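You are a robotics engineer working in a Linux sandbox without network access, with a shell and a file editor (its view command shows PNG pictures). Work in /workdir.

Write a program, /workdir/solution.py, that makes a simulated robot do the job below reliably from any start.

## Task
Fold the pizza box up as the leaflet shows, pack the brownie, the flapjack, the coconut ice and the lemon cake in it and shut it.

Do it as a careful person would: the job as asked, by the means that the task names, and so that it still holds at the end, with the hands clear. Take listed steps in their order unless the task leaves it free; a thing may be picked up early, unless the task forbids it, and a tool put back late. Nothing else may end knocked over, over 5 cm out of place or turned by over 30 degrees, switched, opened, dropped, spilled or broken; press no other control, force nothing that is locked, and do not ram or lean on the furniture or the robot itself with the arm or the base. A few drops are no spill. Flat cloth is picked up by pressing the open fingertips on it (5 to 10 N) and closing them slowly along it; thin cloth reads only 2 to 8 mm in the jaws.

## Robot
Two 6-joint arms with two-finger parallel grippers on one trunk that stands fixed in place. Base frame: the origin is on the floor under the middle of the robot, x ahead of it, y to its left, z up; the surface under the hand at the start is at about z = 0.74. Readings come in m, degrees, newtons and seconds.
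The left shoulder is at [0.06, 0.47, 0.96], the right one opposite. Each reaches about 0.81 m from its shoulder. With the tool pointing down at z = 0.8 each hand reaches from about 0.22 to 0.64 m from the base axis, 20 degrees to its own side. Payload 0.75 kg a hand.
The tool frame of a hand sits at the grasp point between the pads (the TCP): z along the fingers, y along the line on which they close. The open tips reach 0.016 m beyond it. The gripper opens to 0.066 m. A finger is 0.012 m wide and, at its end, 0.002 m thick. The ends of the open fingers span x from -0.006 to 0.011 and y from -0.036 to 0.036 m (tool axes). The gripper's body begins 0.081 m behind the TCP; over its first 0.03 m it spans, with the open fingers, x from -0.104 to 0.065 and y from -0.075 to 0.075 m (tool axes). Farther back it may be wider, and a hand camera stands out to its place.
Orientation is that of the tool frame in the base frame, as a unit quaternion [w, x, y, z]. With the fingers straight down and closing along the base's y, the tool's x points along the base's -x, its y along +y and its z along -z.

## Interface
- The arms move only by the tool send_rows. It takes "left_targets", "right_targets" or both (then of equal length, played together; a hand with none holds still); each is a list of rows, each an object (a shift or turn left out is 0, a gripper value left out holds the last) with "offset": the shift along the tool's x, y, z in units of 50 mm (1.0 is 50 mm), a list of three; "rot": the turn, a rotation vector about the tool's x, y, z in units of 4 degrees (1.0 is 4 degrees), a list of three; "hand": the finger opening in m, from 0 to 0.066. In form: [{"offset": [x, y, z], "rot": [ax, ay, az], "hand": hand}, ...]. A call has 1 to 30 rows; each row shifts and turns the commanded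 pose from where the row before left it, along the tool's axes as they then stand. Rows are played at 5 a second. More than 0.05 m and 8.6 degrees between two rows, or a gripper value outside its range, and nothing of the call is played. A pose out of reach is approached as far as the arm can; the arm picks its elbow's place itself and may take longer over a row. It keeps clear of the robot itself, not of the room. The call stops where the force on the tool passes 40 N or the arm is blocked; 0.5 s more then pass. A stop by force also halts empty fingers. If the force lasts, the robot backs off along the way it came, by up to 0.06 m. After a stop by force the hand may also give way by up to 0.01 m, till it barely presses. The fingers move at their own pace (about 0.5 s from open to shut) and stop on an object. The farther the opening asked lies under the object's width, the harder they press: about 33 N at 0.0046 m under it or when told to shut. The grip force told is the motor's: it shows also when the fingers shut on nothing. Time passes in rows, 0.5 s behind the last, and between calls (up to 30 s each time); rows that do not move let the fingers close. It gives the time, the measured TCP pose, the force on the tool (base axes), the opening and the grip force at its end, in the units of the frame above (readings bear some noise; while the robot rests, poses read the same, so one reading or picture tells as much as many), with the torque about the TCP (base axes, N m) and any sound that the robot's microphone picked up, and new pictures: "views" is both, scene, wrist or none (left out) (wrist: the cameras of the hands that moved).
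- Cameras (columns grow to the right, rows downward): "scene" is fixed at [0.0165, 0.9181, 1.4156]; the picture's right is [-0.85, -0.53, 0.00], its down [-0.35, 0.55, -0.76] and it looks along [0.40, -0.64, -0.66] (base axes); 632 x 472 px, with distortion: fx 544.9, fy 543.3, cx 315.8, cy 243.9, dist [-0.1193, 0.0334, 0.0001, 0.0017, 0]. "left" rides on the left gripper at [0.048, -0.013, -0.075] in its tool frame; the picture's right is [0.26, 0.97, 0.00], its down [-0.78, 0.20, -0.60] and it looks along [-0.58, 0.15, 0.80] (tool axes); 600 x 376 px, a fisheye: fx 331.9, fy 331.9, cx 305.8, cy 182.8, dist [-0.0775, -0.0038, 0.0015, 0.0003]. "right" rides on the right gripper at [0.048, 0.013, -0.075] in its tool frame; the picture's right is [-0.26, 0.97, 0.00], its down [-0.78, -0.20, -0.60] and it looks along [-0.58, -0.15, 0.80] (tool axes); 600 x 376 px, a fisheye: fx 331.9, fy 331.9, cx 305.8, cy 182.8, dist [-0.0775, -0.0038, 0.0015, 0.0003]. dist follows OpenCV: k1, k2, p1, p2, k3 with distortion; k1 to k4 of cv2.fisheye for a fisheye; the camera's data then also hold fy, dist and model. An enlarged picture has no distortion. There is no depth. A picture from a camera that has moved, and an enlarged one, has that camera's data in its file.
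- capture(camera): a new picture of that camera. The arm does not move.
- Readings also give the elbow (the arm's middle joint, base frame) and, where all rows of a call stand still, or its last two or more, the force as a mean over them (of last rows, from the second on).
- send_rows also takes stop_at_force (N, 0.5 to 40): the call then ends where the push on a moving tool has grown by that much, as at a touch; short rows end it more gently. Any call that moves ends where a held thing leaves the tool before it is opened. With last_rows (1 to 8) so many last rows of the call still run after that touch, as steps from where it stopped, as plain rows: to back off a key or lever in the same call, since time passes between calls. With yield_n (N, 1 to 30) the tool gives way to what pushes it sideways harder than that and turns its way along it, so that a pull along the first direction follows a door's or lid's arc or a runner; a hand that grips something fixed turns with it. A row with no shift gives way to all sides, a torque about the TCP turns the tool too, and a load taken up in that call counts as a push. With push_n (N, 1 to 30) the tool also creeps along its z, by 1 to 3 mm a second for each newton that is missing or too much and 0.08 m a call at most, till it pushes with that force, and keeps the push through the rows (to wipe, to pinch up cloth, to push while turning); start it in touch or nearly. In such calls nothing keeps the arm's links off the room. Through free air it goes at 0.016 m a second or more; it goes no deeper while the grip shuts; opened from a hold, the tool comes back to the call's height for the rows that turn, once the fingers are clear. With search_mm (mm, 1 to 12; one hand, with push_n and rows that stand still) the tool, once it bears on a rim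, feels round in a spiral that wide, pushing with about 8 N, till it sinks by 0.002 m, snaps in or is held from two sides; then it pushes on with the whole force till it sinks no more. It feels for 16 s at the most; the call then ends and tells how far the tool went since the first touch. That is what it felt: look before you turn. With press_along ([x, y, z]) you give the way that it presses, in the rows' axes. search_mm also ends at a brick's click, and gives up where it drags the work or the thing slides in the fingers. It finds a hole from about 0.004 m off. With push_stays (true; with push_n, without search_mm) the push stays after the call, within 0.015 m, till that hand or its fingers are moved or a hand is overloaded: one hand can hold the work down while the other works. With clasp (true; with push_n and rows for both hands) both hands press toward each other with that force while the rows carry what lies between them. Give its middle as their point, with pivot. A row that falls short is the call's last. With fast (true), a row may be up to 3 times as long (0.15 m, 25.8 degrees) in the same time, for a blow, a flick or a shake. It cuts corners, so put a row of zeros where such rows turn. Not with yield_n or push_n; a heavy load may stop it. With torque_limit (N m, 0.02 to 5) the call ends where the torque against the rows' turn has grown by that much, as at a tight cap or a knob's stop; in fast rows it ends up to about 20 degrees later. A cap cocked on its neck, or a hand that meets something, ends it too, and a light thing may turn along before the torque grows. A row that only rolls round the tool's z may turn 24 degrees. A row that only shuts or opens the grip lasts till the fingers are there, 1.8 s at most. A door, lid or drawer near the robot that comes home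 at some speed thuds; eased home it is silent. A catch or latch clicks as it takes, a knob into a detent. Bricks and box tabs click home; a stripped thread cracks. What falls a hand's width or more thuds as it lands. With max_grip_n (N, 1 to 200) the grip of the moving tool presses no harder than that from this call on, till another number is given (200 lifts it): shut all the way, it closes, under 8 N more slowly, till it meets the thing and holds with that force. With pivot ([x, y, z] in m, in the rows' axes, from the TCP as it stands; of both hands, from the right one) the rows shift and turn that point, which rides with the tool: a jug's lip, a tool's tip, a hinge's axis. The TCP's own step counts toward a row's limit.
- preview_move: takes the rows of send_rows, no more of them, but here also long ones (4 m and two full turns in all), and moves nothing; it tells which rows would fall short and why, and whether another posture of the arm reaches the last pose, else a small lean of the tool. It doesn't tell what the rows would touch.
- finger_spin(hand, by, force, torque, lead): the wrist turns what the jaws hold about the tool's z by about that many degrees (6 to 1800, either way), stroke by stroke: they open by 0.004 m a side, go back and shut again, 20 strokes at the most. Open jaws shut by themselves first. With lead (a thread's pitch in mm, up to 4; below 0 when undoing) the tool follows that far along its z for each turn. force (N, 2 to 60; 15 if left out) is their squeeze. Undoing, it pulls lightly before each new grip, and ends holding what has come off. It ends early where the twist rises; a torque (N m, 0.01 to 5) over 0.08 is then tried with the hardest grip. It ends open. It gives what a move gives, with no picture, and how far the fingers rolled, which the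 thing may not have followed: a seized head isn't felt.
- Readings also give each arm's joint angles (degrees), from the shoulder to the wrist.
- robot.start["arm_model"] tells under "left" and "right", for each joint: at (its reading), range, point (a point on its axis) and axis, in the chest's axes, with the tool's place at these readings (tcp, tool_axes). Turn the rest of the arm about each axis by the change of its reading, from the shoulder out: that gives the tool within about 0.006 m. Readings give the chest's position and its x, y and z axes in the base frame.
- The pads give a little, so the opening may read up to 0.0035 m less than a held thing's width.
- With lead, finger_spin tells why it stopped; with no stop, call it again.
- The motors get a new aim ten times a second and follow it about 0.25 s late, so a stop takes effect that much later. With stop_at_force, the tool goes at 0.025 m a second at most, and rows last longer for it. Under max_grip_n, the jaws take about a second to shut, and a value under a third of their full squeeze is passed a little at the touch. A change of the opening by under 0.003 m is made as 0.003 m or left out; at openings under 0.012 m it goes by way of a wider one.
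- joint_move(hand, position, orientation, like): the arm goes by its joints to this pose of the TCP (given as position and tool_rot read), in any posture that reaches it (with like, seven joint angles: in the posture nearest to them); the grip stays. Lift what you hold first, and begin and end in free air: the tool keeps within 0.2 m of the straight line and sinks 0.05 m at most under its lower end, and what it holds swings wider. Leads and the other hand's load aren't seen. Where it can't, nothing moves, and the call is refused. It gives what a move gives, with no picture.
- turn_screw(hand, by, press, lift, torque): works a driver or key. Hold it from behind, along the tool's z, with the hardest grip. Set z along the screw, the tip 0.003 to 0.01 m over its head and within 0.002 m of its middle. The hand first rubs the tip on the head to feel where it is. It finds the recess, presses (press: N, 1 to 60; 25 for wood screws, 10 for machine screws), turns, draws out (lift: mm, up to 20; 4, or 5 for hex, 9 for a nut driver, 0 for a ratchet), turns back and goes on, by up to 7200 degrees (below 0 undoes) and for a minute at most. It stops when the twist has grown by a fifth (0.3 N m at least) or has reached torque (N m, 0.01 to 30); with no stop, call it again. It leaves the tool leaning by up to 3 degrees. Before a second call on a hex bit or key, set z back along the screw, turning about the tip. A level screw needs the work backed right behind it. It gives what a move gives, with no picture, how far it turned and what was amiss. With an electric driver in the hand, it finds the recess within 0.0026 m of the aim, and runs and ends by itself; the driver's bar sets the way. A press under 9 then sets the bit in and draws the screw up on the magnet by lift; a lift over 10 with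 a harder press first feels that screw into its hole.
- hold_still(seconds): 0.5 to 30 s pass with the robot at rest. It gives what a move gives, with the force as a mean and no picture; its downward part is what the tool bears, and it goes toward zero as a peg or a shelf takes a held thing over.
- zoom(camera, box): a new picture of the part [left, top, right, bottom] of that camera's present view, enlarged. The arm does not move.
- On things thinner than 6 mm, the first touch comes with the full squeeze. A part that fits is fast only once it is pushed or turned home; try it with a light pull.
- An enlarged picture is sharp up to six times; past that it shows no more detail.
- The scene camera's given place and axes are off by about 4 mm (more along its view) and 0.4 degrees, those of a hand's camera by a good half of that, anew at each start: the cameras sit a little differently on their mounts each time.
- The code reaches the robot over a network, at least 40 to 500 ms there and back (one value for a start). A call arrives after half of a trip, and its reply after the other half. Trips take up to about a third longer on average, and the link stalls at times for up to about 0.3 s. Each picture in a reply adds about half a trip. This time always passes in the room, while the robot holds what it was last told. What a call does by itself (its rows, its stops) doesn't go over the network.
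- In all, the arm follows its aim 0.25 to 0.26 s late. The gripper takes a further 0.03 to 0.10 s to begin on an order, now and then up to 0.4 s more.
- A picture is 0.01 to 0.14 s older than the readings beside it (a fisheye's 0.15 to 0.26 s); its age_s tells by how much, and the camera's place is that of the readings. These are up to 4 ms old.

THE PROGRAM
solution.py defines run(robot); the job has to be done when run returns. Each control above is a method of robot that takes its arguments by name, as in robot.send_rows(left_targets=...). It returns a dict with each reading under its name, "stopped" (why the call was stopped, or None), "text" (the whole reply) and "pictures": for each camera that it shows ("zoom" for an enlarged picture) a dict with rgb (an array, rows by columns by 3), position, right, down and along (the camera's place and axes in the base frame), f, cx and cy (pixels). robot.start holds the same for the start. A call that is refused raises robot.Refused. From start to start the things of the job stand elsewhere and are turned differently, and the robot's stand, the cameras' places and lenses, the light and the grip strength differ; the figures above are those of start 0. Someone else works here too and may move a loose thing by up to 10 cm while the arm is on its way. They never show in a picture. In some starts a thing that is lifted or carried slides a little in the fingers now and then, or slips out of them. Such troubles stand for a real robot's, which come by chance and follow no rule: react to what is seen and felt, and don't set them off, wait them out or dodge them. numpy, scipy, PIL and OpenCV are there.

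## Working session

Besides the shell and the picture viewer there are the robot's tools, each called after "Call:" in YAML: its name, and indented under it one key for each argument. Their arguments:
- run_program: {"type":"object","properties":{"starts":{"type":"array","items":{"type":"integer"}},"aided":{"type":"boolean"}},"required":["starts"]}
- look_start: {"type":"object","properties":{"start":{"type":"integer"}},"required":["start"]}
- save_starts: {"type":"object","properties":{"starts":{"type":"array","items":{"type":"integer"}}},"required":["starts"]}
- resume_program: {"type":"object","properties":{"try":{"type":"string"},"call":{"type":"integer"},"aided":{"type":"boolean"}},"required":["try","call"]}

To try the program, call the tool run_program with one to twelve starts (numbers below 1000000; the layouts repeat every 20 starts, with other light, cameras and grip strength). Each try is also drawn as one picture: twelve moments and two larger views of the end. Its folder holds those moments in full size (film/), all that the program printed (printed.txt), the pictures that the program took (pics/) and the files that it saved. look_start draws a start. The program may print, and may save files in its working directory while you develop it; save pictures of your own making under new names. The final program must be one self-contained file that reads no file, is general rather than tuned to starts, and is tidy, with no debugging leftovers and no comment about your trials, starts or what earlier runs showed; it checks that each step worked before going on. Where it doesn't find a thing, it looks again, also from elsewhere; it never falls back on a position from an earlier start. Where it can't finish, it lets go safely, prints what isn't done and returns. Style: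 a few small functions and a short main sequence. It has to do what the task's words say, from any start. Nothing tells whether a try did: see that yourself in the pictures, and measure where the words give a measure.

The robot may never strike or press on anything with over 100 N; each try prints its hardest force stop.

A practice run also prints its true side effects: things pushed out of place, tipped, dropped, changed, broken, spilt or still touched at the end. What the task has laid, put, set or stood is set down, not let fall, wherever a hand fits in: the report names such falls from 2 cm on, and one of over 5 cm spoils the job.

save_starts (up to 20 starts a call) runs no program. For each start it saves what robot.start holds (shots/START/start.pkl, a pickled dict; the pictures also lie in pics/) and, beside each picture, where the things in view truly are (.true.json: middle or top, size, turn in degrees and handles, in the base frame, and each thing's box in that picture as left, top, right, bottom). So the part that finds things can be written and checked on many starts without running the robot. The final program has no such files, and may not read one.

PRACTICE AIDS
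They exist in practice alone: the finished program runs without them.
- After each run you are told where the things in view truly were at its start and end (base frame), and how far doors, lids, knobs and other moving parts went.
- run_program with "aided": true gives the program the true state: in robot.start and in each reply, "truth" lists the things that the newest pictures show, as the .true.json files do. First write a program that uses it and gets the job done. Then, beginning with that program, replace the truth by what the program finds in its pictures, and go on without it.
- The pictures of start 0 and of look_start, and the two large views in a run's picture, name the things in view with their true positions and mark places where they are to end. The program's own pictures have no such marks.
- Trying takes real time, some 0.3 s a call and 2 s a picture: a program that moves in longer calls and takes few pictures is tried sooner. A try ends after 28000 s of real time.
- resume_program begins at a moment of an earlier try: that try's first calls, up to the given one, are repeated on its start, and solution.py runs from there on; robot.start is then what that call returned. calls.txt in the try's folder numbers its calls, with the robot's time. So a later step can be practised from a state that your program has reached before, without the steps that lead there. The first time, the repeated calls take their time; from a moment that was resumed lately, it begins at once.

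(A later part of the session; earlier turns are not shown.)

```bash
cd /workdir && cat dev/room.py dev/main.py dev/cake.py dev/dbg.py
```

```text
# ------------------------------------------------------------------ finding room
CELL = 5.0
XS, YS = np.arange(60, 860, CELL), np.arange(-520, 920, CELL)
CELLS = np.stack(np.meshgrid(XS, YS, [0.0], indexing='ij'), -1)[:, :, 0]
PLACES = np.mgrid[240:481:10, 20:441:14, -32:33:8].reshape(3, -1).T.astype(float)
HANDY_PLACE = vec(370, 160, 0)
ENOUGH, AMPLE = 7, 20


class Table:
    """Where the slab lies, where the table's near edge is, and how far back it is clear at each y."""

    def __init__(self, views, box, cakes):
        bare = box.covers(box.at(0, 0, 1e5), CELLS.reshape(-1, 3)).reshape(CELLS.shape[:2])
        for view in views:
            bare |= (view.sample(view.warmth, view.project(CELLS), 0) < -0.055) & (norm(CELLS - view.eye) < 3 * view.eye[2])
        bare = ndimage.binary_closing(bare, iterations=2)
        slab = ~bare & (np.min([norm(CELLS[..., :2] - cake[:2]) for cake in cakes], 0) < 90)
        run = np.zeros(bare.shape)
        for i in range(len(XS)):
            run[i] = (run[i - 1] + CELL) * (bare[i] | slab[i])
        rows = run.max(0) > 200
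        ends = XS[run.argmax(0)]
        self.near = np.percentile((ends - run.max(0))[rows], 30) + CELL
        self.far = ndimage.minimum_filter1d(np.interp(YS, YS[rows], ends[rows]), 5)
        self.slab = CELL * (ndimage.distance_transform_edt(~slab) - ndimage.distance_transform_edt(slab)) - 8

    def off_slab(self, points):
        cells = np.array([points[..., 0] - XS[0], points[..., 1] - YS[0]]) / CELL
        return ndimage.map_coordinates(self.slab, cells[..., None], order=1, mode='nearest')[..., 0]

    def clearance(self, points):
        """How far the points are from the leaflet and the other things at the back, and from the slab."""
        x, y, z = np.moveaxis(points, -1, 0)
        return np.minimum(np.interp(y, YS, self.far) + LEAFLET_SLOPE * z - x, np.maximum(self.off_slab(points), z - 30))


def off_platform(points):
    """How far the points are from the platform that the arms stand on."""
    return np.maximum(points[..., 0] - 178, np.maximum(points[..., 2] - 100, 20 - points[..., 2]))


class Bench:
    """The two hands, the box, the cakes and the table, as far as they are known."""

    def __init__(self, robot):
        self.robot, self.left, self.right = robot, Hand(robot, 'left'), Hand(robot, 'right')
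        self.left.other, self.right.other = self.right, self.left
        self.box = self.cakes = self.table = None
        self.stops = 0

    def moved(self, points, places):
        """Where the points would be if they went with the box to each of the places."""
        turns = rot(Z, places[:, 2] - self.box.place[2])
        return (points - self.box.at(0, 0)) @ turns.transpose(0, 2, 1) + (places * (1, 1, 0))[:, None]

    def box_room(self, places):
        points = self.moved(self.box.edges(Z)[0][::3], places)
        corners = self.moved(np.array([self.box.at(-86.5, v) for v in (-90, 90)]), places)
        return np.minimum(np.minimum(self.table.clearance(points), off_platform(points) + 10).min(1),
                          corners[..., 0].min(1) - self.table.near) + 5

    def hand_room(self, hand, way, places):
        """The least room that the hand has along the way, in mm, with a degree of a joint's range as 1.5 mm."""
        q, room, turns = NEUTRAL, np.inf, rot(Z, places[:, 2] - self.box.place[2])
        for p, R, gap, load in [(vec(*way[0][0][:2], max(110, way[0][0][2])), *way[0][1:3], FREE), *way]:
            shape = np.r_[[0 * X, Y * gap / 2, -Y * gap / 2], hull(gap)]
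            points, joints = self.moved(p + shape @ R.T, places), posture(hand.side, p, R)
            q = posture(hand.side, points[:, 0], turns @ R, q)
            true, read = (kinematics(hand.side, joints + k * (hand.give(joints, load)[0] - hand.offsets)) for k in (0, 1))
            drift = read[0] - true[0] + shape @ (read[1] - true[1]).T
            room = np.minimum(room, np.min([
                1.5 * slack(q - hand.offsets), REACH + 3 - norm(wrist(hand.side, points[:, 0], turns @ R)),
                self.table.clearance(points[:, 3:]).min(1),
                off_platform(points[:, 3:] + drift[3:]).min(1), off_platform(points[:, 3:]).min(1) + 4,
                points[:, :3, 0].min(1) - self.table.near + 100 * (p[2] > 12)], 0))
        return room

    def rooms(self, options, places):
        """The room for each option, a list of (hand, way), at each place; the earlier options are preferred."""
        return np.array([np.minimum(AMPLE, np.min([self.hand_room(*part, places) for part in option], 0)) - 0.5 * i
                         for i, option in enumerate(options.values())])

    def room(self, options):
        return self.rooms(options, self.box.place[None]).max()

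    def choose(self, options):
        return list(options)[self.rooms(options, self.box.place[None]).argmax()]

    def look_over(self, u, v, turn=-90):
        """Look at the box from above the point (u, v), or at the same part of it from as near as the left hand can go."""
        self.right.park()
        self.left.height = max(110, self.box.top() + 35)
        p, yaw = self.box.at(u, v, max(125, self.left.height)), self.box.place[2] + turn
        target = p + 70 * vec(cos(yaw), sin(yaw), 0)
        poses = [(spot, tool(atan(*(target - spot)[1::-1]) + swerve), OPEN, FREE)
                 for spot in np.linspace(p, vec(310, 280, p[2] + 40), 7) for swerve in (0, 30, -30)]
        self.left.travel(*poses[self.choose({i: [(self.left, [pose])] for i, pose in enumerate(poses)})][:3])
        return self.left.look().follow(self.box)

    def inspect(self, u, v, turn=-90):
        """See how the box lies; if it is not where it was, search for it from higher up."""
        for du, dv, y, yaw in ((0, 0, 0, 0), (-40, 40, 100, -90), (40, 70, -60, 40), (0, -50, 160, -30)):
            if self.look_over(u + du, v + dv, turn):
                return
            self.left.travel(vec(290, max(160, self.box.place[1] + 70 + y), max(240, self.left.height)), tool(yaw), OPEN)
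            self.left.look().follow(self.box, 130, 45)
        raise Trouble('the box is not to be seen clearly')

    def handles(self):
        """The ways to take the box by a standing side, which may lean in as long as its ears are straight."""
        box = self.box
        return {(name, turn, lean): [(self.left, [(box.bent({name: box.folds[name] + lean}).point(name, u, 0),
                                                   tool(box.place[2] + turn, lean, box.place[2] + 90 + 90 * np.sign(u)), 34, FREE)])]
                for lean in (0, 20) for name, u in (('near side', -115), ('far side', 115)) for turn in (-90, 90)
                if box.folds[name] > 50 and not (lean and box.folds[f'{name[:-5]} back ear'] > 20)}

    def carry(self, way, place):
        """Slide the box to a new place by the side that `way` leads to, ending with a pull that draws the side upright."""
        hand, box, (p, R, opening, _) = self.left, self.box, way[0]
        hand.travel(p + 50 * Z, R, opening)
        hand.go(p, R)
        hand.grip(0, 28)
        places = np.r_[np.linspace(box.place, place - 0.06 * (p - box.at(0, 0, p[2])), 5)[1:], [place]]
        hand.move(*[(point[0], rot(Z, yaw - box.place[2]) @ R, None, FREE)
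                    for point, yaw in zip(self.moved(p[None], places), places[:, 2])], step=20)
        box.place = place.copy()
        hand.grip(22, 200)
        hand.go(hand.goal()[0] + 50 * Z)

    def arrange(self, options):
        """Slide the box to a better place if none of the options has room where it is; tells whether it was moved."""
        room = lambda places: np.minimum(self.rooms(options, places).max(0), self.box_room(places))
        here, handles = self.box.place[None], self.handles()
        if room(here)[0] >= ENOUGH - 4 + 5 * self.stops or not handles:
            return False
        path = np.linspace(here, PLACES, 13)[1:]
        clear = np.min([self.box_room(places) for places in path], 0) > min(ENOUGH, self.box_room(here)[0] - 3)
        reach = np.minimum(self.rooms(handles, here), np.min([self.rooms(handles, places) for places in path[2::3]], 0))
        worth = np.where(clear & (reach.max(0) > 0), room(PLACES), -np.inf)
        best = np.argmax(worth - 0.025 * norm((PLACES - HANDY_PLACE) * (1, 1, 4)))
        if worth[best] < room(here)[0] + 4:
            return False
        handle = list(handles)[reach[:, best].argmax()]
        self.carry(handles[handle][0][1], PLACES[best])
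        if self.box.folds[handle[0]] < 80:
            self.box.expect(handle[0], self.box.folds[handle[0]] + 4, 4)
        return True

    def prepare(self, options, *viewpoint):
        """Bring the box to where one of options() has room, and return the key of the option to use."""
        for _ in range(3):
            if not self.arrange(options()):
                break
            self.inspect(*viewpoint)
        return self.choose(options())

    def withdraw(self):
        """Let go with both hands and park them, whichever can go first."""
        self.right.retreat()
        self.left.retreat()
        for hand in (self.right, self.left, self.right):
            with suppress(Stopped):
                hand.park()

    def persist(self, what, done, step, tries):
        """Repeat a step till done() sees that it has worked; after a stop the hands draw back first."""
        self.stops = 0
        for tries_left in range(tries, -1, -1):
            try:
                if done():
                    self.box.doubts.clear()
                    return
                if tries_left:
                    step()
            except Stopped:
                self.stops += 1
                self.withdraw()
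        raise Trouble(what)


# ------------------------------------------------------------------ the job
def fold_ears(bench):
    for name in EARS:
        fold_ear(bench, name, *(163, 20) if 'back' in name else (142, 3))


def fold_front(bench):
    crease(bench, 'inner', 80, 170, 10)
    crease(bench, 'front', 44, 94, 15)


def fold_lid(bench):
    for wing in ('far wing', 'near wing'):
        crease(bench, wing, 81, 171, 5)
        bench.box.finish({wing: 93})
    crease(bench, 'flap', 50, 110)


def pack(bench):
    """The cakes nearest to the left arm go to the back, where the right arm may not reach."""
    slots = dict(zip(sorted(COLOURS, key=lambda name: norm(bench.cakes[name][:3] - shoulder(1))), SLOTS))
    make_room(bench, slots)
    for name in COLOURS:
        pack_cake(bench, name, slots[name])


STEPS = (survey, fold_sides, fold_ears, fold_front, lock_front, fold_lid, raise_lid, pack, shut_lid)


def run(robot):
    bench = Bench(robot)
    for i, step in enumerate(STEPS):
        try:
            step(bench)
        except (Trouble, robot.Refused) as trouble:
            print(f'Giving up: {trouble}. Not done:', ', '.join(rest.__name__.replace('_', ' ') for rest in STEPS[i:]))
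            break
    bench.withdraw()
# ------------------------------------------------------------------ seeing the cakes
CAKE, THICK, SLAB = 48, 22, 8
# name: least and greatest hue, least chroma, least red, and how far down from its top the cake has that colour
COLOURS = {'brownie': (10, 48, 0.17, 45, THICK), 'flapjack': (52, 78, 0.47, 80, THICK),
           'coconut ice': (-55, 10, 0.1, 80, THICK / 2), 'lemon cake': (69, 115, 0.12, 90, THICK)}


def cake_evidence(view, name):
    """1 where the picture has the cake's colour, -1 where it has another, 0 where it is dark or burnt out."""
    red, green, blue = np.moveaxis(np.log(view.rgb + 8), 2, 0)
    hue, chroma = atan(green - blue, red - green), np.hypot(green - blue, red - green)
    low, high, least_chroma, least_red, _ = COLOURS[name]
    darkest, burnt = view.picture['rgb'].min(2), view.picture['rgb'][..., 1] > 251
    coloured = (low < hue) & (hue < high) & (chroma > least_chroma * (1 - 0.6 * burnt)) & (view.rgb[..., 0] > least_red)
    return np.where(coloured & (darkest < 248), 1.0, -1.0 * (view.rgb[..., 1] > 90) * (darkest < 215))


def find_cake(views, name, middle, reach, base=SLAB):
    """The best square of the cake's colour within reach of `middle`: (x, y, height of its middle, yaw), and its match."""
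    cell = 1 + (reach > 100)
    steps = np.arange(-reach - 40, reach + 40.1, cell)
    grid = np.stack(np.meshgrid(middle[0] + steps, middle[1] + steps, [base + THICK], indexing='ij'), -1)[:, :, 0]
    some, both, count = 0, 0, 0.2
    for view in views:
        evidence, weight = cake_evidence(view, name), (view.eye[2] / norm(grid - view.eye)) ** 4
        top, foot = (view.sample(evidence, view.project(grid - depth * Z)) for depth in (0, COLOURS[name][-1]))
        some, both = some + weight * (top + foot) / 2, both + weight * np.clip(top, 0, 1) * np.clip(foot, 0, 1)
        count = count + weight * (abs(top) + abs(foot) > 0)
    patch, best = np.mgrid[-40:41:cell, -40:41:cell, :1][..., 0].T.swapaxes(0, 1), (-np.inf,)
    mean_over = lambda mask, image: cv2.filter2D(image / count, -1, mask / mask.sum(), borderType=cv2.BORDER_CONSTANT)
    too_far = norm(grid[..., :2] - middle[:2]) > reach
    for yaw in np.arange(0, 90, 1.5 * cell):
        out = abs(patch @ rot(Z, yaw)).max(2) - CAKE / 2
        inside, around = np.clip(0.5 - out / cell, 0, 1), np.clip(0.5 - (out - 5) / cell, 0, 1)
        match = mean_over(inside, some) - mean_over(around - inside, both) - too_far
        best = max(best, (match.max(), *grid.reshape(-1, 3)[match.argmax(), :2], base + THICK / 2, yaw))
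    return vec(*best[1:]), best[0]


def find_cakes(views):
    """The four cakes, sought round the one that shows best, and how well they match on average."""
    surest = max((find_cake(views, name, (430, -150), 260) for name in list(COLOURS)[:3]), key=lambda found: found[1])[0]
    found = {name: find_cake(views, name, surest, 150) for name in COLOURS}
    return {name: cake for name, (cake, _) in found.items()}, np.mean([match for _, match in found.values()])



import pickle, time, os, glob, traceback
np.set_printoptions(suppress=True, linewidth=200, precision=1)
LOG = open('log.txt', 'w')
START = int(re.findall(r'start(\d+)', os.getcwd())[0])
TRUE = {'left side': 'near side', 'right side': 'far side', 'left front ear': 'near front ear', 'right front ear': 'far front ear', 'left back ear': 'near back ear',
        'right back ear': 'far back ear', 'front wall': 'front', 'wall top': 'top', 'inner wall': 'inner', 'back wall': 'back', 'lid': 'lid', 'left lid wing': 'near wing',
        'right lid wing': 'far wing', 'lid flap': 'flap'}
SHORT = {'near side': 'NS', 'far side': 'FS', 'near front ear': 'nf', 'far front ear': 'ff', 'near back ear': 'nb', 'far back ear': 'fb', 'front': 'F', 'top': 'T', 'inner': 'I',
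         'back': 'B', 'lid': 'lid', 'near wing': 'nw', 'far wing': 'fw', 'flap': 'fl', 'floor': ''}
KNOWN, SHOWN, LAST, CALLS, VERBOSE, CLOCK = {}, {}, {}, [0], [True], [0]
def log(*a): print(*a, file=LOG, flush=True)
def truth(reply):
    T = {t['name'].replace('pizza box ', ''): t for t in reply.get('truth', [])}
    for k in ('brownie', 'flapjack', 'coconut ice', 'lemon cake', 'square cake slab'):
        if k in T and k in LAST and norm(np.subtract(T[k]['centre'], LAST[k]['centre'])) > 0.012 and T[k]['centre'][2] < 0.765: log('  MOVED', k, LAST[k]['centre'], T[k]['centre'], T[k]['yaw'], T[k]['tilt'])
    LAST.update(T)
    KNOWN.update({TRUE[k]: t['now'] for k, t in T.items() if k in TRUE and 'now' in t})
    return T
def true_box():
    b = LAST.get('pizza box')
    return b and Box([b['centre'][0] * 1000, b['centre'][1] * 1000, b['yaw']], {**dict.fromkeys(NAMES, 0.0), **KNOWN})
def angles(reply):
    T = truth(reply); s = ''
    for k, v in KNOWN.items():
        if abs(v - SHOWN.get(k, 0)) > 1.5: s += f' {SHORT[k]}={v:.0f}'; SHOWN[k] = v
    if 'pizza box' in T:
        b = T['pizza box']; t = f' [{b["centre"][0]*1000:.0f},{b["centre"][1]*1000:.0f},{b["yaw"]:.0f}' + (f' tilt{b["tilt"]}]' if b['tilt'] else ']')
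        if t != SHOWN.get('box'): s += t; SHOWN['box'] = t
    return s
def ints(v): return ','.join(f'{round(x)}' for x in v)
def trace(h):
    (p, R), (g, G) = h.pose(), h.goal(); r = h.reply
    words = [l[:100] for l in r['text'].split('\n') if any(w in l for w in ('sound', 'heard', 'click', 'thud', 'clear of'))]
    log(f'{h.name[0]}#{CALLS[0]} @{ints(g)} e{ints(p - g)} F{ints(h.force)} M{ints(100 * np.array(r[h.name + "_moment"])[:2])} a{ints(10 * rotvec(R @ G.T)[:2])} g{h.gap:.1f}/{h.squeeze:.0f}{angles(r)}', *words)
class Counted:
    def __init__(s, robot): s.robot, s.start, s.Refused = robot, robot.start, robot.Refused
    def __getattr__(s, k):
        f = getattr(s.robot, k)
        def call(**o):
            CALLS[0] += 1
            try: r = f(**o)
            except s.Refused as e: log('  REFUSED', k, str(e)[:200]); raise
            truth(r); CLOCK[0] = r.get('t', CLOCK[0])
            if r.get('stopped'): log('  STOP', CALLS[0], r['stopped'][:90])
            if 'out of reach' in r.get('text', ''): log('  REACH', CALLS[0], [l[60:260] for l in r['text'].split('\n') if 'reach' in l])
            if 'heard' in r.get('text', ''): log('  HEARD', CALLS[0], [l[:80] for l in r['text'].split('\n') if 'heard' in l])
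            return r
        return call
def wrap(owner, name):
    """Decorator: f(original, *args) replaces owner.name."""
    def deco(f):
        if owner is None: old = globals()[name]; globals()[name] = lambda *a, **k: f(old, *a, **k)
        else: old = getattr(owner, name); setattr(owner, name, lambda *a, **k: f(old, *a, **k))
    return deco
@wrap(Hand, 'play')
def _(old, self, steps, **o):
    try: return old(self, steps, **o)
    except Stopped as e: log('  STOPPED', e); raise
    finally:
        trace(self); DATA.append((self.name, self.sent, self.q, self.force, self.moment, self.gap, self.load))
        if len(DATA) % 20 == 0: pickle.dump(DATA, open('data.pkl', 'wb'))
@wrap(Hand, 'look')
def _(old, self):
    v = old(self); v.call = CALLS[0]
    pickle.dump(dict(picture=v.picture, name=self.name, q=v.q, mount=self.mount, offsets=self.offsets, mount_error=self.mount_error, gains=self.gains, t=self.reply['t'], gap=self.gap,
                     truth=dict(LAST), known=dict(KNOWN), box=BENCH and BENCH[0].box and vars(BENCH[0].box)), open(f'view{CALLS[0]:04d}.pkl', 'wb'))
    return v
@wrap(View, 'follow')
def _(old, self, box, *a):
    ok, t = old(self, box, *a), true_box()
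    folds = ' '.join(f'{SHORT[k]}={t.folds[k]:.0f}' + (f'({box.folds[k] - t.folds[k]:+.0f})' if abs(box.folds[k] - t.folds[k]) > 3.5 else '') for k in NAMES if abs(t.folds[k]) > 1 or abs(box.folds[k]) > 1) if t else \
        ' '.join(f'{SHORT[k]}={box.folds[k]:.0f}' for k in box.doubts)
    log('  seen' if ok else '  UNSEEN', self.call, f'[{ints((t or box).place)}] e{ints(box.place - (t or box).place)}', 'n' + ints(self.agreement(box)), folds)
    return ok
@wrap(Straddle, 'leave')
def _(old, self): log('  reached', round(self.reached), 'from', round(self.rest)); old(self)
@wrap(Straddle, 'share')
def _(old, self):
    s = old(self)
    if s != SHOWN.get('share'): log('  share', round(s, 1)); SHOWN['share'] = s
    return s
@wrap(Straddle, 'pull')
def _(old, self, d): log('  carry pull'); old(self, d)
@wrap(Bench, 'carry')
def _(old, self, way, place): log('  carry', ints(place)); old(self, way, place)
@wrap(Bench, 'prepare')
def _(old, self, options, *a):
    key = old(self, options, *a); here = self.box.place[None]
    log('  room', round(self.rooms(options(), here).max()), round(self.box_room(here)[0]), str([getattr(k, 'name', k) for k in key]).replace(' ', '') if key else ''); return key
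@wrap(None, 'crease')
def _(old, bench, name, *a): log('--', name); old(bench, name, *a)
@wrap(None, 'adjust')
def _(old, hands, box, sightings):
    m = old(hands, box, sightings); ADJ[:] = [s[-1] for s in sightings], m; return m
@wrap(None, 'calibrate')
def _(old, hands):
    try: box, views = old(hands)
    finally: log('  cal', ints(ADJ[0]), ints(ADJ[1]), hands[0].offsets, hands[1].offsets)
    if true_box(): log('  cal place', box.place - true_box().place)
    return box, views
@wrap(None, 'spot')
def _(old, bench, hand, name, *a):
    ok, t, c = old(bench, hand, name, *a), LAST.get(name), bench.cakes[name]
    log('  cake', name[:4], 'seen' if ok else 'UNSEEN', CALLS[0], ints(c), 'e' + ints([*(c[:2] - 1000 * np.array(t['centre'][:2])), (c[3] - t['yaw'] + 45) % 90 - 45]) if t else ''); return ok
@wrap(None, 'find_cakes')
def _(old, views):
    cakes, m = old(views); log('  cakes', round(m, 2), *[ints(c[:2] - 1000 * np.array(LAST[n]['centre'][:2])) for n, c in cakes.items() if n in LAST]); return cakes, m
@wrap(None, 'fold_ear')
def _(old, bench, name, *a): log('--', name); old(bench, name, *a)
@wrap(None, 'tuck')
def _(old, *a):
    if START in FAIL_TUCK and not SHOWN.get('failed'): SHOWN['failed'] = 1; log('  STOP injected at 0 N'); raise Stopped('injected')
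    old(*a)
@wrap(None, 'press_home')
def _(old, *a):
    SHOWN['presses'] = SHOWN.get('presses', 0) + 1
    if SHOWN['presses'] <= SKIP_PRESS.get(START, 0): log('  STOP injected at 0 N'); return False
    return old(*a)
@wrap(None, 'take')
def _(old, bench, hand, lean, name):
    r = old(bench, hand, lean, name); SHOWN['takes'] = SHOWN.get('takes', 0) + 1
    if (START, SHOWN['takes']) in DROPS: SHOWN['drop'] = DROPS[START, SHOWN['takes']]
    return r
@wrap(Hand, 'travel')
def _(old, self, p, R, *a, **k):
    if 'drop' not in SHOWN: return old(self, p, R, *a, **k)
    t, (p0, R0) = SHOWN.pop('drop'), self.goal()
    old(self, vec(*(p0 + t * (p - p0))[:2], p[2]), rot(rotvec(R @ R0.T), t) @ R0, *a, **k)
    log('  TROUBLE injected drop', t); self.grip(60, 200); self.grip(36, 4)
    old(self, p, R, *a, **k)
ADJ, BENCH, DATA = [], [], []
def snap(robot, cam='scene'): robot.capture(camera=cam)
def save(name, bench):
    """Checkpoint for resume_program."""
    state = dict(hands=[{k: v for k, v in vars(h).items() if k not in ('robot', 'reply', 'other')} for h in (bench.left, bench.right)], known=KNOWN, last=LAST, calls=CALLS[0],
                 box=vars(bench.box), table=vars(bench.table), cakes=bench.cakes)
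    pickle.dump(state, open(f'ck_{name}.pkl', 'wb')); log('CKPT', name, CALLS[0], f't{CLOCK[0]:.0f}')
def made(cls, d):
    o = cls.__new__(cls); vars(o).update(d); return o
def load(robot, file):
    s = pickle.load(open(file, 'rb'))
    left, right = (made(Hand, {'table_end': np.interp(250, YS, s['table']['far']), **d, 'robot': robot, 'reply': robot.start}) for d in s['hands'])
    left.other, right.other = right, left
    KNOWN.update(s['known']); LAST.update(s['last']); CALLS[0] = s['calls']
    return made(Bench, dict(robot=robot, left=left, right=right, box=made(Box, {'finished': {}, **s['box']}), table=made(Table, s['table']), cakes=s['cakes']))
def run(robot):
    robot, names = Counted(robot), [f.__name__ for f in STEPS]
    truth(robot.start)
    if robot.start['t'] > 0:
        tag = open('/workdir/dev/resume.txt').read().split()
        bench, names = load(robot, glob.glob(f'/workdir/runs/{tag[0]}_start{START}/ck_{tag[1]}.pkl')[0]), tag[2:] or names[names.index(tag[1]) + 1:]
    else:
        bench, names = Bench(robot), names[:names.index(UPTO) + 1]
    BENCH.append(bench)
    while names:
        name = names.pop(0)
        try:
            log('---', name)
            globals()[name](bench)
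            save(name, bench)
        except Exception as e:
            log('TROUBLE', repr(e), '' if isinstance(e, Trouble) else traceback.format_exc())
            bench.withdraw()
            names = ['fold_lid'] * ('fold_lid' in names and name != 'survey')
    bench.withdraw()
```

```bash
cd /workdir && cat dev/ops.py
```

```text
# ------------------------------------------------------------------ creasing a panel with one hand
WIDTH = {'side': 51.5, 'wing': 44.4, 'flap': 42.5, 'inner': 55.4, 'front': 58.5}
LEEWAY = {'side': 55, 'wing': 30}
EARS = ('near back ear', 'far back ear', 'near front ear', 'far front ear')


def springback(angle):
    """The angle at which a crease rests after it has been folded to `angle`."""
    return max(0, 0.58 * (angle - 12))


class Straddle:
    """A hand astride a crease: one fingertip, `inside` from it, pins the card while the other works the panel."""

    def __init__(self, hand, box, name, shift, twist):
        _, (u, v), outward, _ = PANELS['top' if name == 'inner' else name]
        self.hand, self.crease, self.out = hand, box.at(u, v + shift, 3), box.axes() @ vec(cos(outward), sin(outward), 0)
        self.upright, self.twist = tool(box.place[2] - (90 if outward % 180 == 0 else 0)), twist
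        self.width, self.rest = WIDTH[name.split()[-1]], max(0, box.folds[name])
        self.rolled, self.reached = name == 'front', self.rest
        self.detour = 10 * self.out * (self.rolled and self.rest < 15)
        self.inside = min(40, 62 - self.width * cos(self.rest) - 0.06 * self.rest)
        self.force, self.wanted, self.extra = 0 * Z, 18 * Z, Z
        self.lean, self.lag, self.borne = 0, 0, 1

    def way(self):
        """The hand's course through a pass, under a usual load."""
        course = ((-4, OPEN, 0), (12, 60, 4), (20, 58, 4), (28, 54, 4), (36, 46, 4), (45, 20, 4))
        return [(*self.at(lean, gap)[:3], push(-26 * Z - drag * self.out)) for lean, gap, drag in course]

    def at(self, lean, gap, opening=None, z=0):
        """The waypoint at a lean toward the card's middle. A sideways twist keeps the wrist from straightening."""
        twist, lean = self.twist * np.clip(lean - 16, 0, 18), lean + self.lag
        n = self.out * cos(lean) + Z * sin(lean)
        anchor = self.crease - self.inside * self.out + (z + 6 * abs(sin(twist))) * Z
        return (anchor + n * gap / 2, rot(n, twist) @ rot(np.cross(self.out, Z), lean) @ self.upright,
                gap if opening is None else opening, push(self.force, n * gap * (0.5 - self.borne)))

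    def slid(self):
        """How far the pinning fingertip has gone inward, with the card or over it."""
        p, R = self.hand.pose()
        return (self.crease - p + R[:, 1] * np.sign(R[:, 1] @ self.out) * self.hand.gap / 2) @ self.out - self.inside

    def step(self, press, drag, lean, gap, opening, squeeze):
        """Go to a lean, pressing down and dragging inward, with corrections for how the last step ended."""
        hand, slid, n = self.hand, self.slid(), self.hand.pose()[1][:, 1]
        wanted = press * Z + max(0, min(drag, 0.38 * hand.force[2]) - 0.3 * max(0, slid - 4)) * self.out
        self.extra = np.clip(self.extra + (0.3, 0.3, 0.5) * (self.wanted - hand.force), (-7, -7, -9), (7, 7, 11))
        self.wanted, self.force = wanted, -wanted - self.extra
        self.lag = np.clip(self.lag + 0.5 * (self.lean - np.degrees(np.arctan(n[2] / (n @ self.out)))), -4, 4) * (lean > 5)
        self.lean = lean
        return hand.move(self.at(lean, gap, opening, np.clip(slid, 0, 12) * sin(lean)), step=8, max_grip_n=squeeze)

    def share(self):
        """The part of the press that the pinning fingertip bears."""
        hand = self.hand
        turning = 1000 * hand.moment @ np.cross(Z, self.out) + TIP[2] * hand.force @ self.out
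        return 0.5 + turning / (hand.gap * max(hand.force[2], 5))

    def land(self):
        """Set the pinning fingertip on the card and the other beyond the panel's edge."""
        self.hand.travel(*self.at(0, OPEN, z=110)[:3])
        self.lean, self.borne = (-2.8, 0.8) if self.rest < 4 else (-2, 1)
        p, *rest = self.at(self.lean, OPEN, z=self.width * sin(self.rest) + 8)
        self.hand.move(*[(p + self.detour + z * Z, *rest) for z in (55, 0) if self.detour.any()], (p, *rest))
        self.hand.settle(2.5)
        way, self.force = self.at(self.lean, OPEN), -14 * Z
        self.hand.move(way, self.at(self.lean, OPEN), step=15)

    def level(self, press, drag, opening):
        """Bring the press up to strength, with a little of it on the outer fingertip so that it is down on the table."""
        for _ in range(6):
            self.step(press, drag, self.lean, self.hand.gap, opening, 5)
            error = 0.8 - self.share()
            if abs(error) < 0.13 and self.hand.force[2] > press - 2.5:
                return
            self.borne += min(error, 0.5) if error > -0.13 else -0.45

    def rise(self, lean):
        """The panel's angle less the hand's lean, while the panel's edge stays where it met the finger."""
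        return np.degrees(np.arcsin(min(0.75, sin(self.rest) + self.inside / self.width * sin(lean))))

    def span(self, lean):
        return self.inside * cos(lean) + self.width * cos(self.rise(lean))

    def least(self, angle, lean):
        """The fingers' gap at which the panel stands at `angle`."""
        if angle - lean < 86:
            return self.inside * cos(lean) + self.width * cos(angle + 4 - lean)
        return self.inside * sin(angle) / sin(angle - lean)

    def angle(self):
        """How far the panel is folded, going by the fingers' gap."""
        angles = np.arange(self.lean, 175.0)
        return np.interp(-self.hand.gap, [-self.least(angle, self.lean) for angle in angles], angles)

    def pinched(self, angle, vigour):
        """Lean over with the panel's edge between the fingers; tells whether the edge stayed with them."""
        hand, firm = self.hand, np.interp(self.rest + 5 * self.rolled, (3, 4, 9), (1, 0.5, 0))
        for lean in (self.lean + 0.4, -1.3, 0, 2, 5, 9, 14, 19, 25, 31) if firm > 0.7 else (2, 8, 15, 22, 29, 36, 41, 45):
            hold = firm * vigour * np.interp(lean, (-3, 0, 2, 19, 31), (0.3, 0.85, 1, 1, 0.8))
            squeeze = 7.5 - lean / 10 + 11 * hold
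            gap, least = hand.gap + self.span(lean) - self.span(self.lean), self.least(angle, lean) if lean > 9 else 0
            held = self.step(22 + 8.5 * firm, max(min(4, lean / 4), 12 * hold), lean,
                             max(least, gap - 0.5), max(least - 1, gap - 3 - squeeze / 4), squeeze)
            if not held or self.rise(lean) < 22 and hand.gap < gap - 2.5 - squeeze / 8 and lean > 2:
                return False
            self.reached = lean + self.rise(lean) + 2 if self.rise(lean) < 22 else self.angle()
            if self.reached > angle - 4 or lean > 25 and self.inside + self.slid() < 5:
                return False
        return firm < 0.7

    def fold(self, angle, vigour):
        """Pinch the panel's edge, lean the hand and close it, till the panel is at `angle` or goes no farther."""
        hand, least = self.hand, self.least(angle, 45)
        self.land()
        if self.rest < 4:
            self.level(24, 0, OPEN)
        self.step(24 if self.rest < 4 else 20, 0, self.lean, 62, 60, 5)
        hand.grip(54, 5)
        if self.rest < 4:
            self.level(30, 2, 54)
            self.borne += 0.2
        if not self.pinched(angle, vigour):
            return
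        while self.reached < angle - 4 and self.rise(45) > 31:
            gap = hand.gap
            self.step(24, 4, 45, max(least, gap - 5), max(least - 2, gap - 7), 5 if gap > 0.75 * self.inside else 14)
            self.reached = self.angle()
            if hand.gap > gap - 1 or self.inside + self.slid() < 5:
                return

    def pull(self, distance):
        """Draw the box outward with the pinning fingertip, which catches in the crease of the half-raised panel."""
        self.land()
        self.force = 4 * self.out - 10 * Z
        start = self.at(6, OPEN)
        self.crease = self.crease + (distance + self.inside) * self.out
        self.hand.move(start, self.at(6, OPEN), step=8)
        self.force = 0 * Z
        self.hand.move(self.at(6, OPEN, z=4), self.at(6, OPEN, z=100))

    def leave(self):
        """Let the panel spring back while the card is still pinned, then lift off."""
        hand = self.hand
        self.force, self.lag, gap = -10 * Z, 0, hand.gap
        hand.move(self.at(self.lean, gap, hand.opening))
        hand.move(self.at(self.lean, gap + 3), self.at(self.lean / 2, OPEN, max(gap + 3, OPEN - 12)), self.at(1, OPEN),
                  step=12, max_grip_n=200)
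        self.force = 0 * Z
        p, *rest = self.at(1, OPEN, z=4)
        hand.move((p, *rest), *[(p - 8 * self.rolled * self.out + z * Z, *rest) for z in (10, 100)])


def straddles(bench, name):
    leeway = LEEWAY.get(name.split()[-1], 0)
    return {(shift, twist): [(bench.left, Straddle(bench.left, bench.box, name, shift, twist).way())]
            for shift in (0, -leeway, leeway) for twist in (0, 1, -1)}


def crease(bench, name, enough, angle, dwell=0):
    """Fold a panel over to `angle`, pass by pass, till it rests at `enough` degrees or more."""
    box, (_, (u, v), outward, _) = bench.box, PANELS[name]
    viewpoint = lambda out: (u + out * cos(outward), v + out * sin(outward), -90 * (outward % 180 == 0))
    vigours = cycle((1, 1, 1.25, 0.85))

    def done():
        if 0 < box.folds[name] < 22:
            bench.look_over(*viewpoint(-110))
        if box.folds[name] > 55:
            bench.inspect(*viewpoint(-80))
        if box.folds[name] < 60:
            bench.inspect(*viewpoint(10))
        return box.folds[name] >= enough

    def step():
        straddle = Straddle(bench.left, box, name, *bench.prepare(lambda: straddles(bench, name), *viewpoint(10)))
        places = box.place + np.outer((0, 45), straddle.out)
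        here, farther = bench.rooms(straddles(bench, name), places).max(0)
        if straddle.rest > 8 and here < min(0, farther - 5) and bench.box_room(places)[1] > -5:
            straddle.pull(45)
            box.place = places[1]
            return
        try:
            straddle.fold(angle, next(vigours))
        except Stopped:
            bench.stops += 1
        rest = max(straddle.rest, springback(straddle.reached))
        box.expect(name, rest, 3 + 0.35 * (rest - straddle.rest))
        box.doubts.update({ear: 7 for ear in EARS if PANELS[ear][0] == name and straddle.reached > 100})
        if name == 'front' and straddle.reached > 84:
            box.expect('inner', 77, 5)
        if dwell and straddle.reached > angle - 25:
            bench.robot.hold_still(seconds=dwell)
        straddle.leave()

    bench.persist(f'the {name} panel is not folded', done, step, 16)


def fold_sides(bench):
    room = lambda name: min(ENOUGH, bench.room(straddles(bench, name)))
    for name in sorted(('far side', 'near side'), key=room, reverse=True):
        crease(bench, name, 75, 139, 15)


# ------------------------------------------------------------------ the ears and the front
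def pin_way(box, u, v, z):
    """The shut fingertips coming down on the box, their broad way across it."""
    return [(box.at(u, v, z + height), tool(box.place[2], 28, box.place[2] - 90), 0, FREE) for height in (45, 8, 1)]


def pin(hand, way, newtons):
    hand.travel(*way[0][:3])
    hand.move(way[1])
    hand.settle(2)
    hand.move(way[2], (*way[2][:3], push(-newtons * Z)))


def unpin(hand):
    p, R = hand.goal()
    hand.move((p, R, None, FREE), (p + 15 * Z, R, None, FREE), (p - 90 * R[:, 2], R, None, FREE))


def ear_point(box, name, fold, side=90, opening=0, rise=0):
    """The left hand on an ear's faces, with the ear and its side folded that far."""
    su, sv = np.sign(PANELS[name][1])
    bent, turn = box.bent({PANELS[name][0]: side, name: fold}), box.place[2] + su * sv * fold
    return bent.point(name, su * 121, sv * 135) + rise * Z, tool(turn - 90 * su * sv, 12, turn + 90), opening, FREE


def fold_ear(bench, name, angle, dwell):
    """Turn an ear in to `angle` with the left hand, while the right one pins the card."""
    box, left, (su, sv) = bench.box, bench.left, np.sign(PANELS[name][1])
    viewpoint, rest = (-45 * su, 95 * sv, 90 * su - 90), springback(angle) + 4
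    pinning = lambda: pin_way(box, -62 * su * (sv < 0), -184, 3)
    turning = lambda first, last: [ear_point(box, name, fold) for fold in np.linspace(first, last, 9)]

    def done():
        bench.inspect(*viewpoint)
        return box.folds[name] > rest - 14

    def step():
        bench.prepare(lambda: {0: [(bench.right, pinning()), (left, [ear_point(box, name, 0, 78, 36), *turning(0, angle)])]}, *viewpoint)
        start, side = box.folds[name], box.folds[PANELS[name][0]]
        left.travel(*ear_point(box, name, start, side, 36, 45)[:3])
        pin(bench.right, pinning(), 15)
        left.move(ear_point(box, name, start, side, 36))
        left.settle()
        left.grip(0, 20)
        box.expect(name, rest, 12)
        left.move(*turning(start, angle))
        bench.robot.hold_still(seconds=dwell)
        left.move(*turning(angle, rest + 8))
        left.move(ear_point(box, name, rest, 85, 26), ear_point(box, name, rest, 85, 26, 45), max_grip_n=200)
        unpin(bench.right)

    bench.persist(f'the {name} is not folded in', done, step, 4)


LOCKED = {'front': 90, 'top': 78, 'inner': 101, 'near side': 89, 'far side': 89, 'near front ear': 90, 'far front ear': 90}
SPRUNG = {'front': 51, 'inner': 85, 'near side': 81, 'far side': 81, 'near front ear': 81, 'far front ear': 81}


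def roll_point(box, tip, gap, lean, press=0, drag=0):
    """The left hand across the front wall: one fingertip at `tip` (v, z), the other outside and lower by the lean."""
    R = rot(box.axes() @ X, lean) @ tool(box.place[2], np.interp(gap, (11, 30), (8, 0)), box.place[2])
    return box.at(52, *tip) - R[:, 1] * gap / 2, R, gap, push(box.axes() @ vec(0, drag, -press))


def hold_way(box):
    """The right hand coming down on the faces of the near side."""
    R = rot(box.axes() @ Y, -8) @ tool(box.place[2] + 90, 22, box.place[2] - 90)
    return [(box.at(-92, 8, 36) - back * R[:, 2], R, 34, FREE) for back in (85, 0)]


def press_way(box, shift=0):
    """The right hand's shut fingertips coming down on the front wall's top."""
    R = tool(box.place[2] + 90, 18, box.place[2] + 177)
    return [(box.at(-58, v + shift, z) - back * R[:, 2], R, 0, push(-newtons * Z))
            for v, z, back, newtons in ((-220, 80, 40, 0), (-84, 110, 40, 0), (-84, 66, 0, 0), (-84, 56, 0, 34))]


def roll_over(hand, other, box):
    """Stand the front wall up and push the inner wall down over the ears; tells whether it went down.

    The other hand keeps the box from sliding, but gives way a little under the push."""
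    at = lambda *values: roll_point(box, *values)
    _, v, z = (box.point('inner', 0, -184) - box.at(0, 0)) @ box.axes()
    level = 57 if box.folds['top'] > 20 else 65
    hand.travel(*at((v - 2, 108), 54, 4)[:3])
    other.travel(*press_way(box)[0][:3])
    other.move(press_way(box)[1], *hold_way(box))
    other.grip(0, 14)
    hand.move(at((v - 2, max(z, 66) + 8), 54, 6), at((min(v + 8, -76), max(z, 70) - 4), 54, 12),
              at((-76, level - 8), 54, 18, 1), step=12)
    hand.move(at((-62, level - 4), 46, 21, 1, 1), step=6, max_grip_n=14)
    for given, short in ((10, 7), (4, 9), (4, 14)):
        box.place = box.place + box.axes() @ vec(0, given, 0)
        hand.move(*[at((-53, level), 42, 21, 0, 3)] * 3, step=4)
        hand.move(at((-54, level - 13), 40, 18, 3, 3), at((-58, 43), 36, 14, 5, 3), at((-63, 37), 31, 10, 6, 1.5), step=4)
        if rolled := hand.pose()[0][2] < hand.goal()[0][2] + short:
            break
    else:
        hand.move(at((-53, 80), 42, 21))
    other.grip(34, 200)
    other.move(hold_way(box)[0])
    return rolled


def pinch_walls(hand, box):
    """Squeeze the inner wall against the front wall, easing off between squeezes to let the fingers slide down."""
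    hand.move(roll_point(box, (-74, 28), 20, 5, 7, 1), roll_point(box, (-82, 20), 11, 0, 5), step=5)
    for _ in range(3):
        hand.grip(0, 20)
        hand.move((*roll_point(box, (-83, 19), 10, 0)[:2], None, push(-6 * Z)))
        hand.grip(0, 8)
        if hand.gap < 15:
            break
    return 6.5 < hand.gap < 18


def press_home(hand, near, on):
    """Press harder and harder; tells whether the tabs click into their slots."""
    hand.move(near)
    hand.settle(1.5)
    for newtons in (8, 16, 22, 26, 30, 33, 36, 39):
        hand.move((*on[:3], push(-newtons * Z)))
        if (clicked := 'click' in hand.reply['text']) or hand.force[2] > 35:
            break
    hand.move(near)
    return clicked


def press_top(hand, box):
    """Press the front wall's top down, a little farther in each time that it does not lock."""
    hand.move(press_way(box)[1])
    hand.look().follow(box, 0, 0)
    with suppress(Stopped):
        for shift in (0, 3, 5):
            if press_home(hand, *press_way(box, shift)[2:]):
                break
    hand.move(*press_way(box)[2::-1])


def lock_front(bench):
    box, left, right, viewpoint = bench.box, bench.left, bench.right, (-90, -40, 0)
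    rolling = lambda: [roll_point(box, *values) for values in (((-105, 90), 54, 6), ((-43, 65), 42, 21), ((-72, 19), 11, 0))]

    def done():
        bench.inspect(*viewpoint)
        return box.folds['front'] > 80 and box.folds['top'] > 60

    def step():
        bench.prepare(lambda: {0: [(right, press_way(box) + hold_way(box)), (left, rolling())]}, *viewpoint)
        outcomes = [SPRUNG]
        try:
            if roll_over(left, right, box) and pinch_walls(left, box):
                outcomes = [LOCKED, {**SPRUNG, 'top': 32}]
                box.folds.update({**LOCKED, 'top': 57, 'inner': 121})
                box.doubts = {}
                press_top(right, box)
        finally:
            box.folds.update(outcomes[0])
            box.outcomes, box.doubts = outcomes[1:], {'front': 5, 'top': 4, 'inner': 6}
        left.grip(OPEN, 200)
        left.go(left.goal()[0] + 95 * Z)

    bench.persist('the inner wall is not locked', done, step, 8)
    box.finish({**LOCKED, 'near back ear': 97, 'far back ear': 97})
```

```bash
cd /workdir && cat sum.sh; sed -n '/^--- pack/,/^--- shut/p' runs/076_start215/log.txt | cut -c1-170 | sed -n '38,85p'; grep -n CKPT runs/076_start215/log.txt runs/076_start213/log.txt
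```

```text
#!/usr/bin/env python3
"""sum.sh [starts...] (env R run, S first stage regex, V=1 verbose): compact summary of a run's logs"""
import sys,re,os,glob
run=os.environ.get('R') or sorted(os.listdir('/workdir/runs'))[-1][:3]
for d in sorted(glob.glob(f'/workdir/runs/{run}_start*'),key=lambda d:int(d.split('start')[1])):
    n=d.split('start')[1]
    if sys.argv[1:] and n not in sys.argv[1:]: continue
    out,old,on,place=f'\n#{n}',{},not os.environ.get('S'),None
    gauge=(0,0,0)
    for f in sorted(glob.glob(f'/workdir/runs/*_start{n}/log.txt')):
        g=re.findall(r'cal place \[(.*)\]',open(f).read())
        if g and f.split('/')[3][:3]<=run: gauge=[float(x) for x in g[0].split()]
    for l in open(d+'/log.txt'):
        l=l.strip(); add=''
        if l.startswith('---'):
            if os.environ.get('S') and re.search(os.environ['S'],l): on=True
            if os.environ.get('E') and re.search(os.environ['E'],l): on=False
            add='\n '+l[4:].replace('fold_','')+':'
        elif l.startswith('--'): add=' |'
        elif l.startswith(('seen','UNSEEN')):
            m=re.search(r'(\d+) \[(.*?)\] e(\S+) n(\S+) ?(.*)',l); p=[int(x) for x in m[2].split(',')]; e=[int(x)-round(g) for x,g in zip(m[3].split(','),gauge)]
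            if l[0]=='U': add+=f' UNSEEN{m[1]}({m[4]})'
            if not place or max(abs(a-b) for a,b in zip(p,place))>12: add+=f' [{m[2]}]'
            place=p
            if max(abs(e[0]),abs(e[1]),2*abs(e[2]))>4 and l[0]=='s': add+=' e'+','.join(map(str,e))
            for k,v,err in re.findall(r'(\w+)=(-?\d+)(?:\((\S+)\))?',m[5]):
                v,err=int(v),int(err or 0); o=old.get(k,(0,0))
                if abs(v-o[0])>(2 if v<10 else 6) or abs(err)>7 and abs(err-o[1])>5: add+=f' {k}={v}'+(f'({err:+})' if err else ''); old[k]=v,err
        elif l.startswith('STOP '): add=' STOP'+(re.findall(r'at (\d+) N',l) or ['slip'])[0]
        elif l.startswith('STOPPED'): add=' NOREACH' if 'reach' in l else ''
        elif l.startswith('REACH'): add=' GUARD'+l.split()[1]
        elif l.startswith('HEARD'): add=' '+re.search(r'heard: ([^\'"]*)',l)[1]
        elif l.startswith('reached'): add=' r'+l.split()[1]
        elif l.startswith('room'): w=l.split(); add=f' room{w[1]},{w[2]}' if min(int(w[1]),int(w[2]))<2 else ''
        elif l.startswith('carry'): add=' >pull' if 'pull' in l else ' >'
        elif l.startswith('CKPT'): add=' @'+l.split()[2]
        elif l.startswith('cal place'): add=' '+l[10:]
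        elif l.startswith(('TROUBLE','MOVED','REFUSED','cake','File','Error')): add=' '+l[:150]
        if on or l.startswith('TROUBLE'): out+=add
    print(out,end='')
print()
r#938 @414,-148,19 e-1,-1,0 F0,-1,1 M-4,0 a0,4 g66.1/0
r#939 @414,-148,19 e-2,-1,-3 F-1,-1,3 M2,2 a-1,7 g42.6/5
r#940 @414,-148,19 e-2,-1,-3 F0,0,2 M3,3 a-2,6 g42.0/3
r#941 @266,103,78 e-8,1,0 F-2,-6,0 M1,-2 a-2,1 g42.0/3
r#942 @266,103,78 e3,-1,0 F-1,-5,0 M-2,1 a0,3 g42.0/3
r#943 @266,103,78 e2,0,0 F0,-2,0 M-2,0 a2,2 g42.0/3
r#944 @266,103,78 e1,0,-1 F2,3,0 M4,-1 a-1,2 g42.0/2
  MOVED brownie [0.258, 0.101, 0.82] [0.257, 0.1, 0.754] 157.0 1
r#945 @266,103,15 e-1,-2,-3 F-1,-2,0 M1,1 a-4,2 g42.0/3
r#946 @266,103,15 e-1,-3,-4 F-2,-5,1 M2,-2 a-7,3 g56.0/0
r#947 @266,103,44 e-1,1,2 F-1,1,-1 M7,2 a0,1 g56.0/0
r#948 @251,69,91 e1,1,2 F2,5,-1 M-1,2 a1,-2 g66.1/0
r#949 @251,69,91 e1,1,2 F2,5,0 M5,-4 a0,-2 g66.1/0
  cake brow seen 950 264,99,14,66 e7,0,-1
r#951 @280,-410,210 e0,0,-1 F2,1,1 M-3,-4 a1,0 g66.1/0
l#952 @332,171,219 e-1,0,0 F-2,2,-1 M2,3 a0,2 g66.1/0
l#953 @332,171,219 e-1,0,1 F-2,2,0 M-2,3 a0,2 g66.1/0
  seen 954 [301,117,-24] e8,0,0 n104,0 F=90 T=77 I=102 B=38 fl=52(+9) NS=89 nw=85(+8) nf=90 nb=96 FS=89 fw=94 ff=90 fb=97
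l#955 @333,172,218 e0,-2,1 F-1,0,1 M3,5 a-2,0 g66.1/0
l#956 @333,172,218 e0,-2,1 F-1,0,1 M1,3 a-2,0 g66.1/0
  seen 957 [301,117,-24] e8,0,0 n110,0 F=90 T=77 I=102 B=38 fl=52(+9) NS=89 nw=85(+8) nf=90 nb=96 FS=89 fw=94 ff=90 fb=97
  room 19 7 ['right',24,0]
l#958 @280,410,270 e1,0,0 F1,0,0 M-1,-2 a-3,-1 g66.1/0
r#959 @480,-92,110 e-2,3,-1 F-5,-3,0 M-2,-1 a0,3 g66.1/0
r#960 @480,-92,47 e-2,2,0 F0,-1,1 M-4,-1 a0,3 g66.1/0
r#961 @480,-92,47 e-1,2,1 F-5,-2,1 M-1,-1 a0,3 g66.1/0
r#962 @480,-92,47 e-1,-2,-6 F1,1,0 M-1,-1 a-2,5 g66.1/0
r#963 @480,-92,47 e1,0,1 F-4,-3,1 M4,-3 a0,4 g66.1/0
r#964 @480,-92,47 e1,0,1 F-4,-3,1 M7,-1 a0,4 g66.1/0
  cake flap seen 965 475,-86,19,45 e6,5,1
r#966 @475,-86,47 e0,1,3 F6,3,-1 M-4,-4 a0,3 g66.1/0
r#967 @475,-86,47 e-1,0,-1 F5,4,-2 M-8,1 a-1,4 g66.1/0
r#968 @475,-86,47 e-1,0,-1 F5,4,-1 M-6,0 a-1,4 g66.1/0
  cake flap seen 969 475,-86,19,45 e6,5,1
r#970 @475,-86,47 e-1,0,0 F5,3,-2 M-6,4 a-1,4 g66.1/0
r#971 @475,-86,19 e-1,0,2 F0,1,2 M-4,3 a0,4 g66.1/0
r#972 @475,-86,19 e-3,-1,-2 F2,0,4 M-1,-5 a0,5 g43.5/6
r#973 @475,-86,19 e-3,-1,-2 F0,0,3 M-2,6 a0,6 g39.7/16
r#974 @327,77,78 e-6,1,0 F3,3,-2 M-6,-2 a0,3 g39.7/5
r#975 @327,77,78 e1,0,1 F-2,-3,0 M3,2 a0,2 g39.7/4
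  MOVED flapjack [0.319, 0.071, 0.822] [0.318, 0.07, 0.757] 156.0 1
r#976 @327,77,15 e1,-2,-1 F0,0,1 M-6,4 a-2,5 g39.7/4
r#977 @327,77,15 e1,-2,-1 F-2,-2,1 M0,-3 a-2,5 g55.7/0 [302,117,-23]
r#978 @327,77,44 e2,0,2 F0,0,-2 M2,-2 a1,0 g55.7/0
r#979 @313,45,84 e2,1,2 F1,4,0 M-2,4 a5,-1 g66.1/0
r#980 @313,45,84 e1,-1,1 F2,4,-1 M-3,0 a3,1 g66.1/0
  cake flap seen 981 329,78,14,66 e11,8,-1
r#982 @280,-410,210 e0,1,2 F2,0,1 M4,-7 a0,-3 g66.1/0
runs/076_start215/log.txt:47:CKPT survey 64 t96
runs/076_start215/log.txt:257:CKPT fold_sides 235 t361
runs/076_start215/log.txt:364:CKPT fold_ears 336 t614
runs/076_start215/log.txt:596:CKPT fold_front 531 t904
runs/076_start215/log.txt:654:CKPT lock_front 585 t988
runs/076_start215/log.txt:1014:CKPT fold_lid 873 t1393
runs/076_start215/log.txt:1048:CKPT raise_lid 905 t1453
runs/076_start215/log.txt:1191:CKPT pack 1036 t1651
runs/076_start215/log.txt:1240:CKPT shut_lid 1083 t1728
runs/076_start213/log.txt:47:CKPT survey 64 t97
runs/076_start213/log.txt:245:CKPT fold_sides 229 t365
runs/076_start213/log.txt:355:CKPT fold_ears 333 t626
runs/076_start213/log.txt:562:CKPT fold_front 504 t874
runs/076_start213/log.txt:621:CKPT lock_front 558 t960
runs/076_start213/log.txt:898:CKPT fold_lid 782 t1292
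runs/076_start213/log.txt:946:CKPT raise_lid 827 t1374
runs/076_start213/log.txt:1071:CKPT pack 940 t1567
runs/076_start213/log.txt:1119:CKPT shut_lid 986 t1645
```

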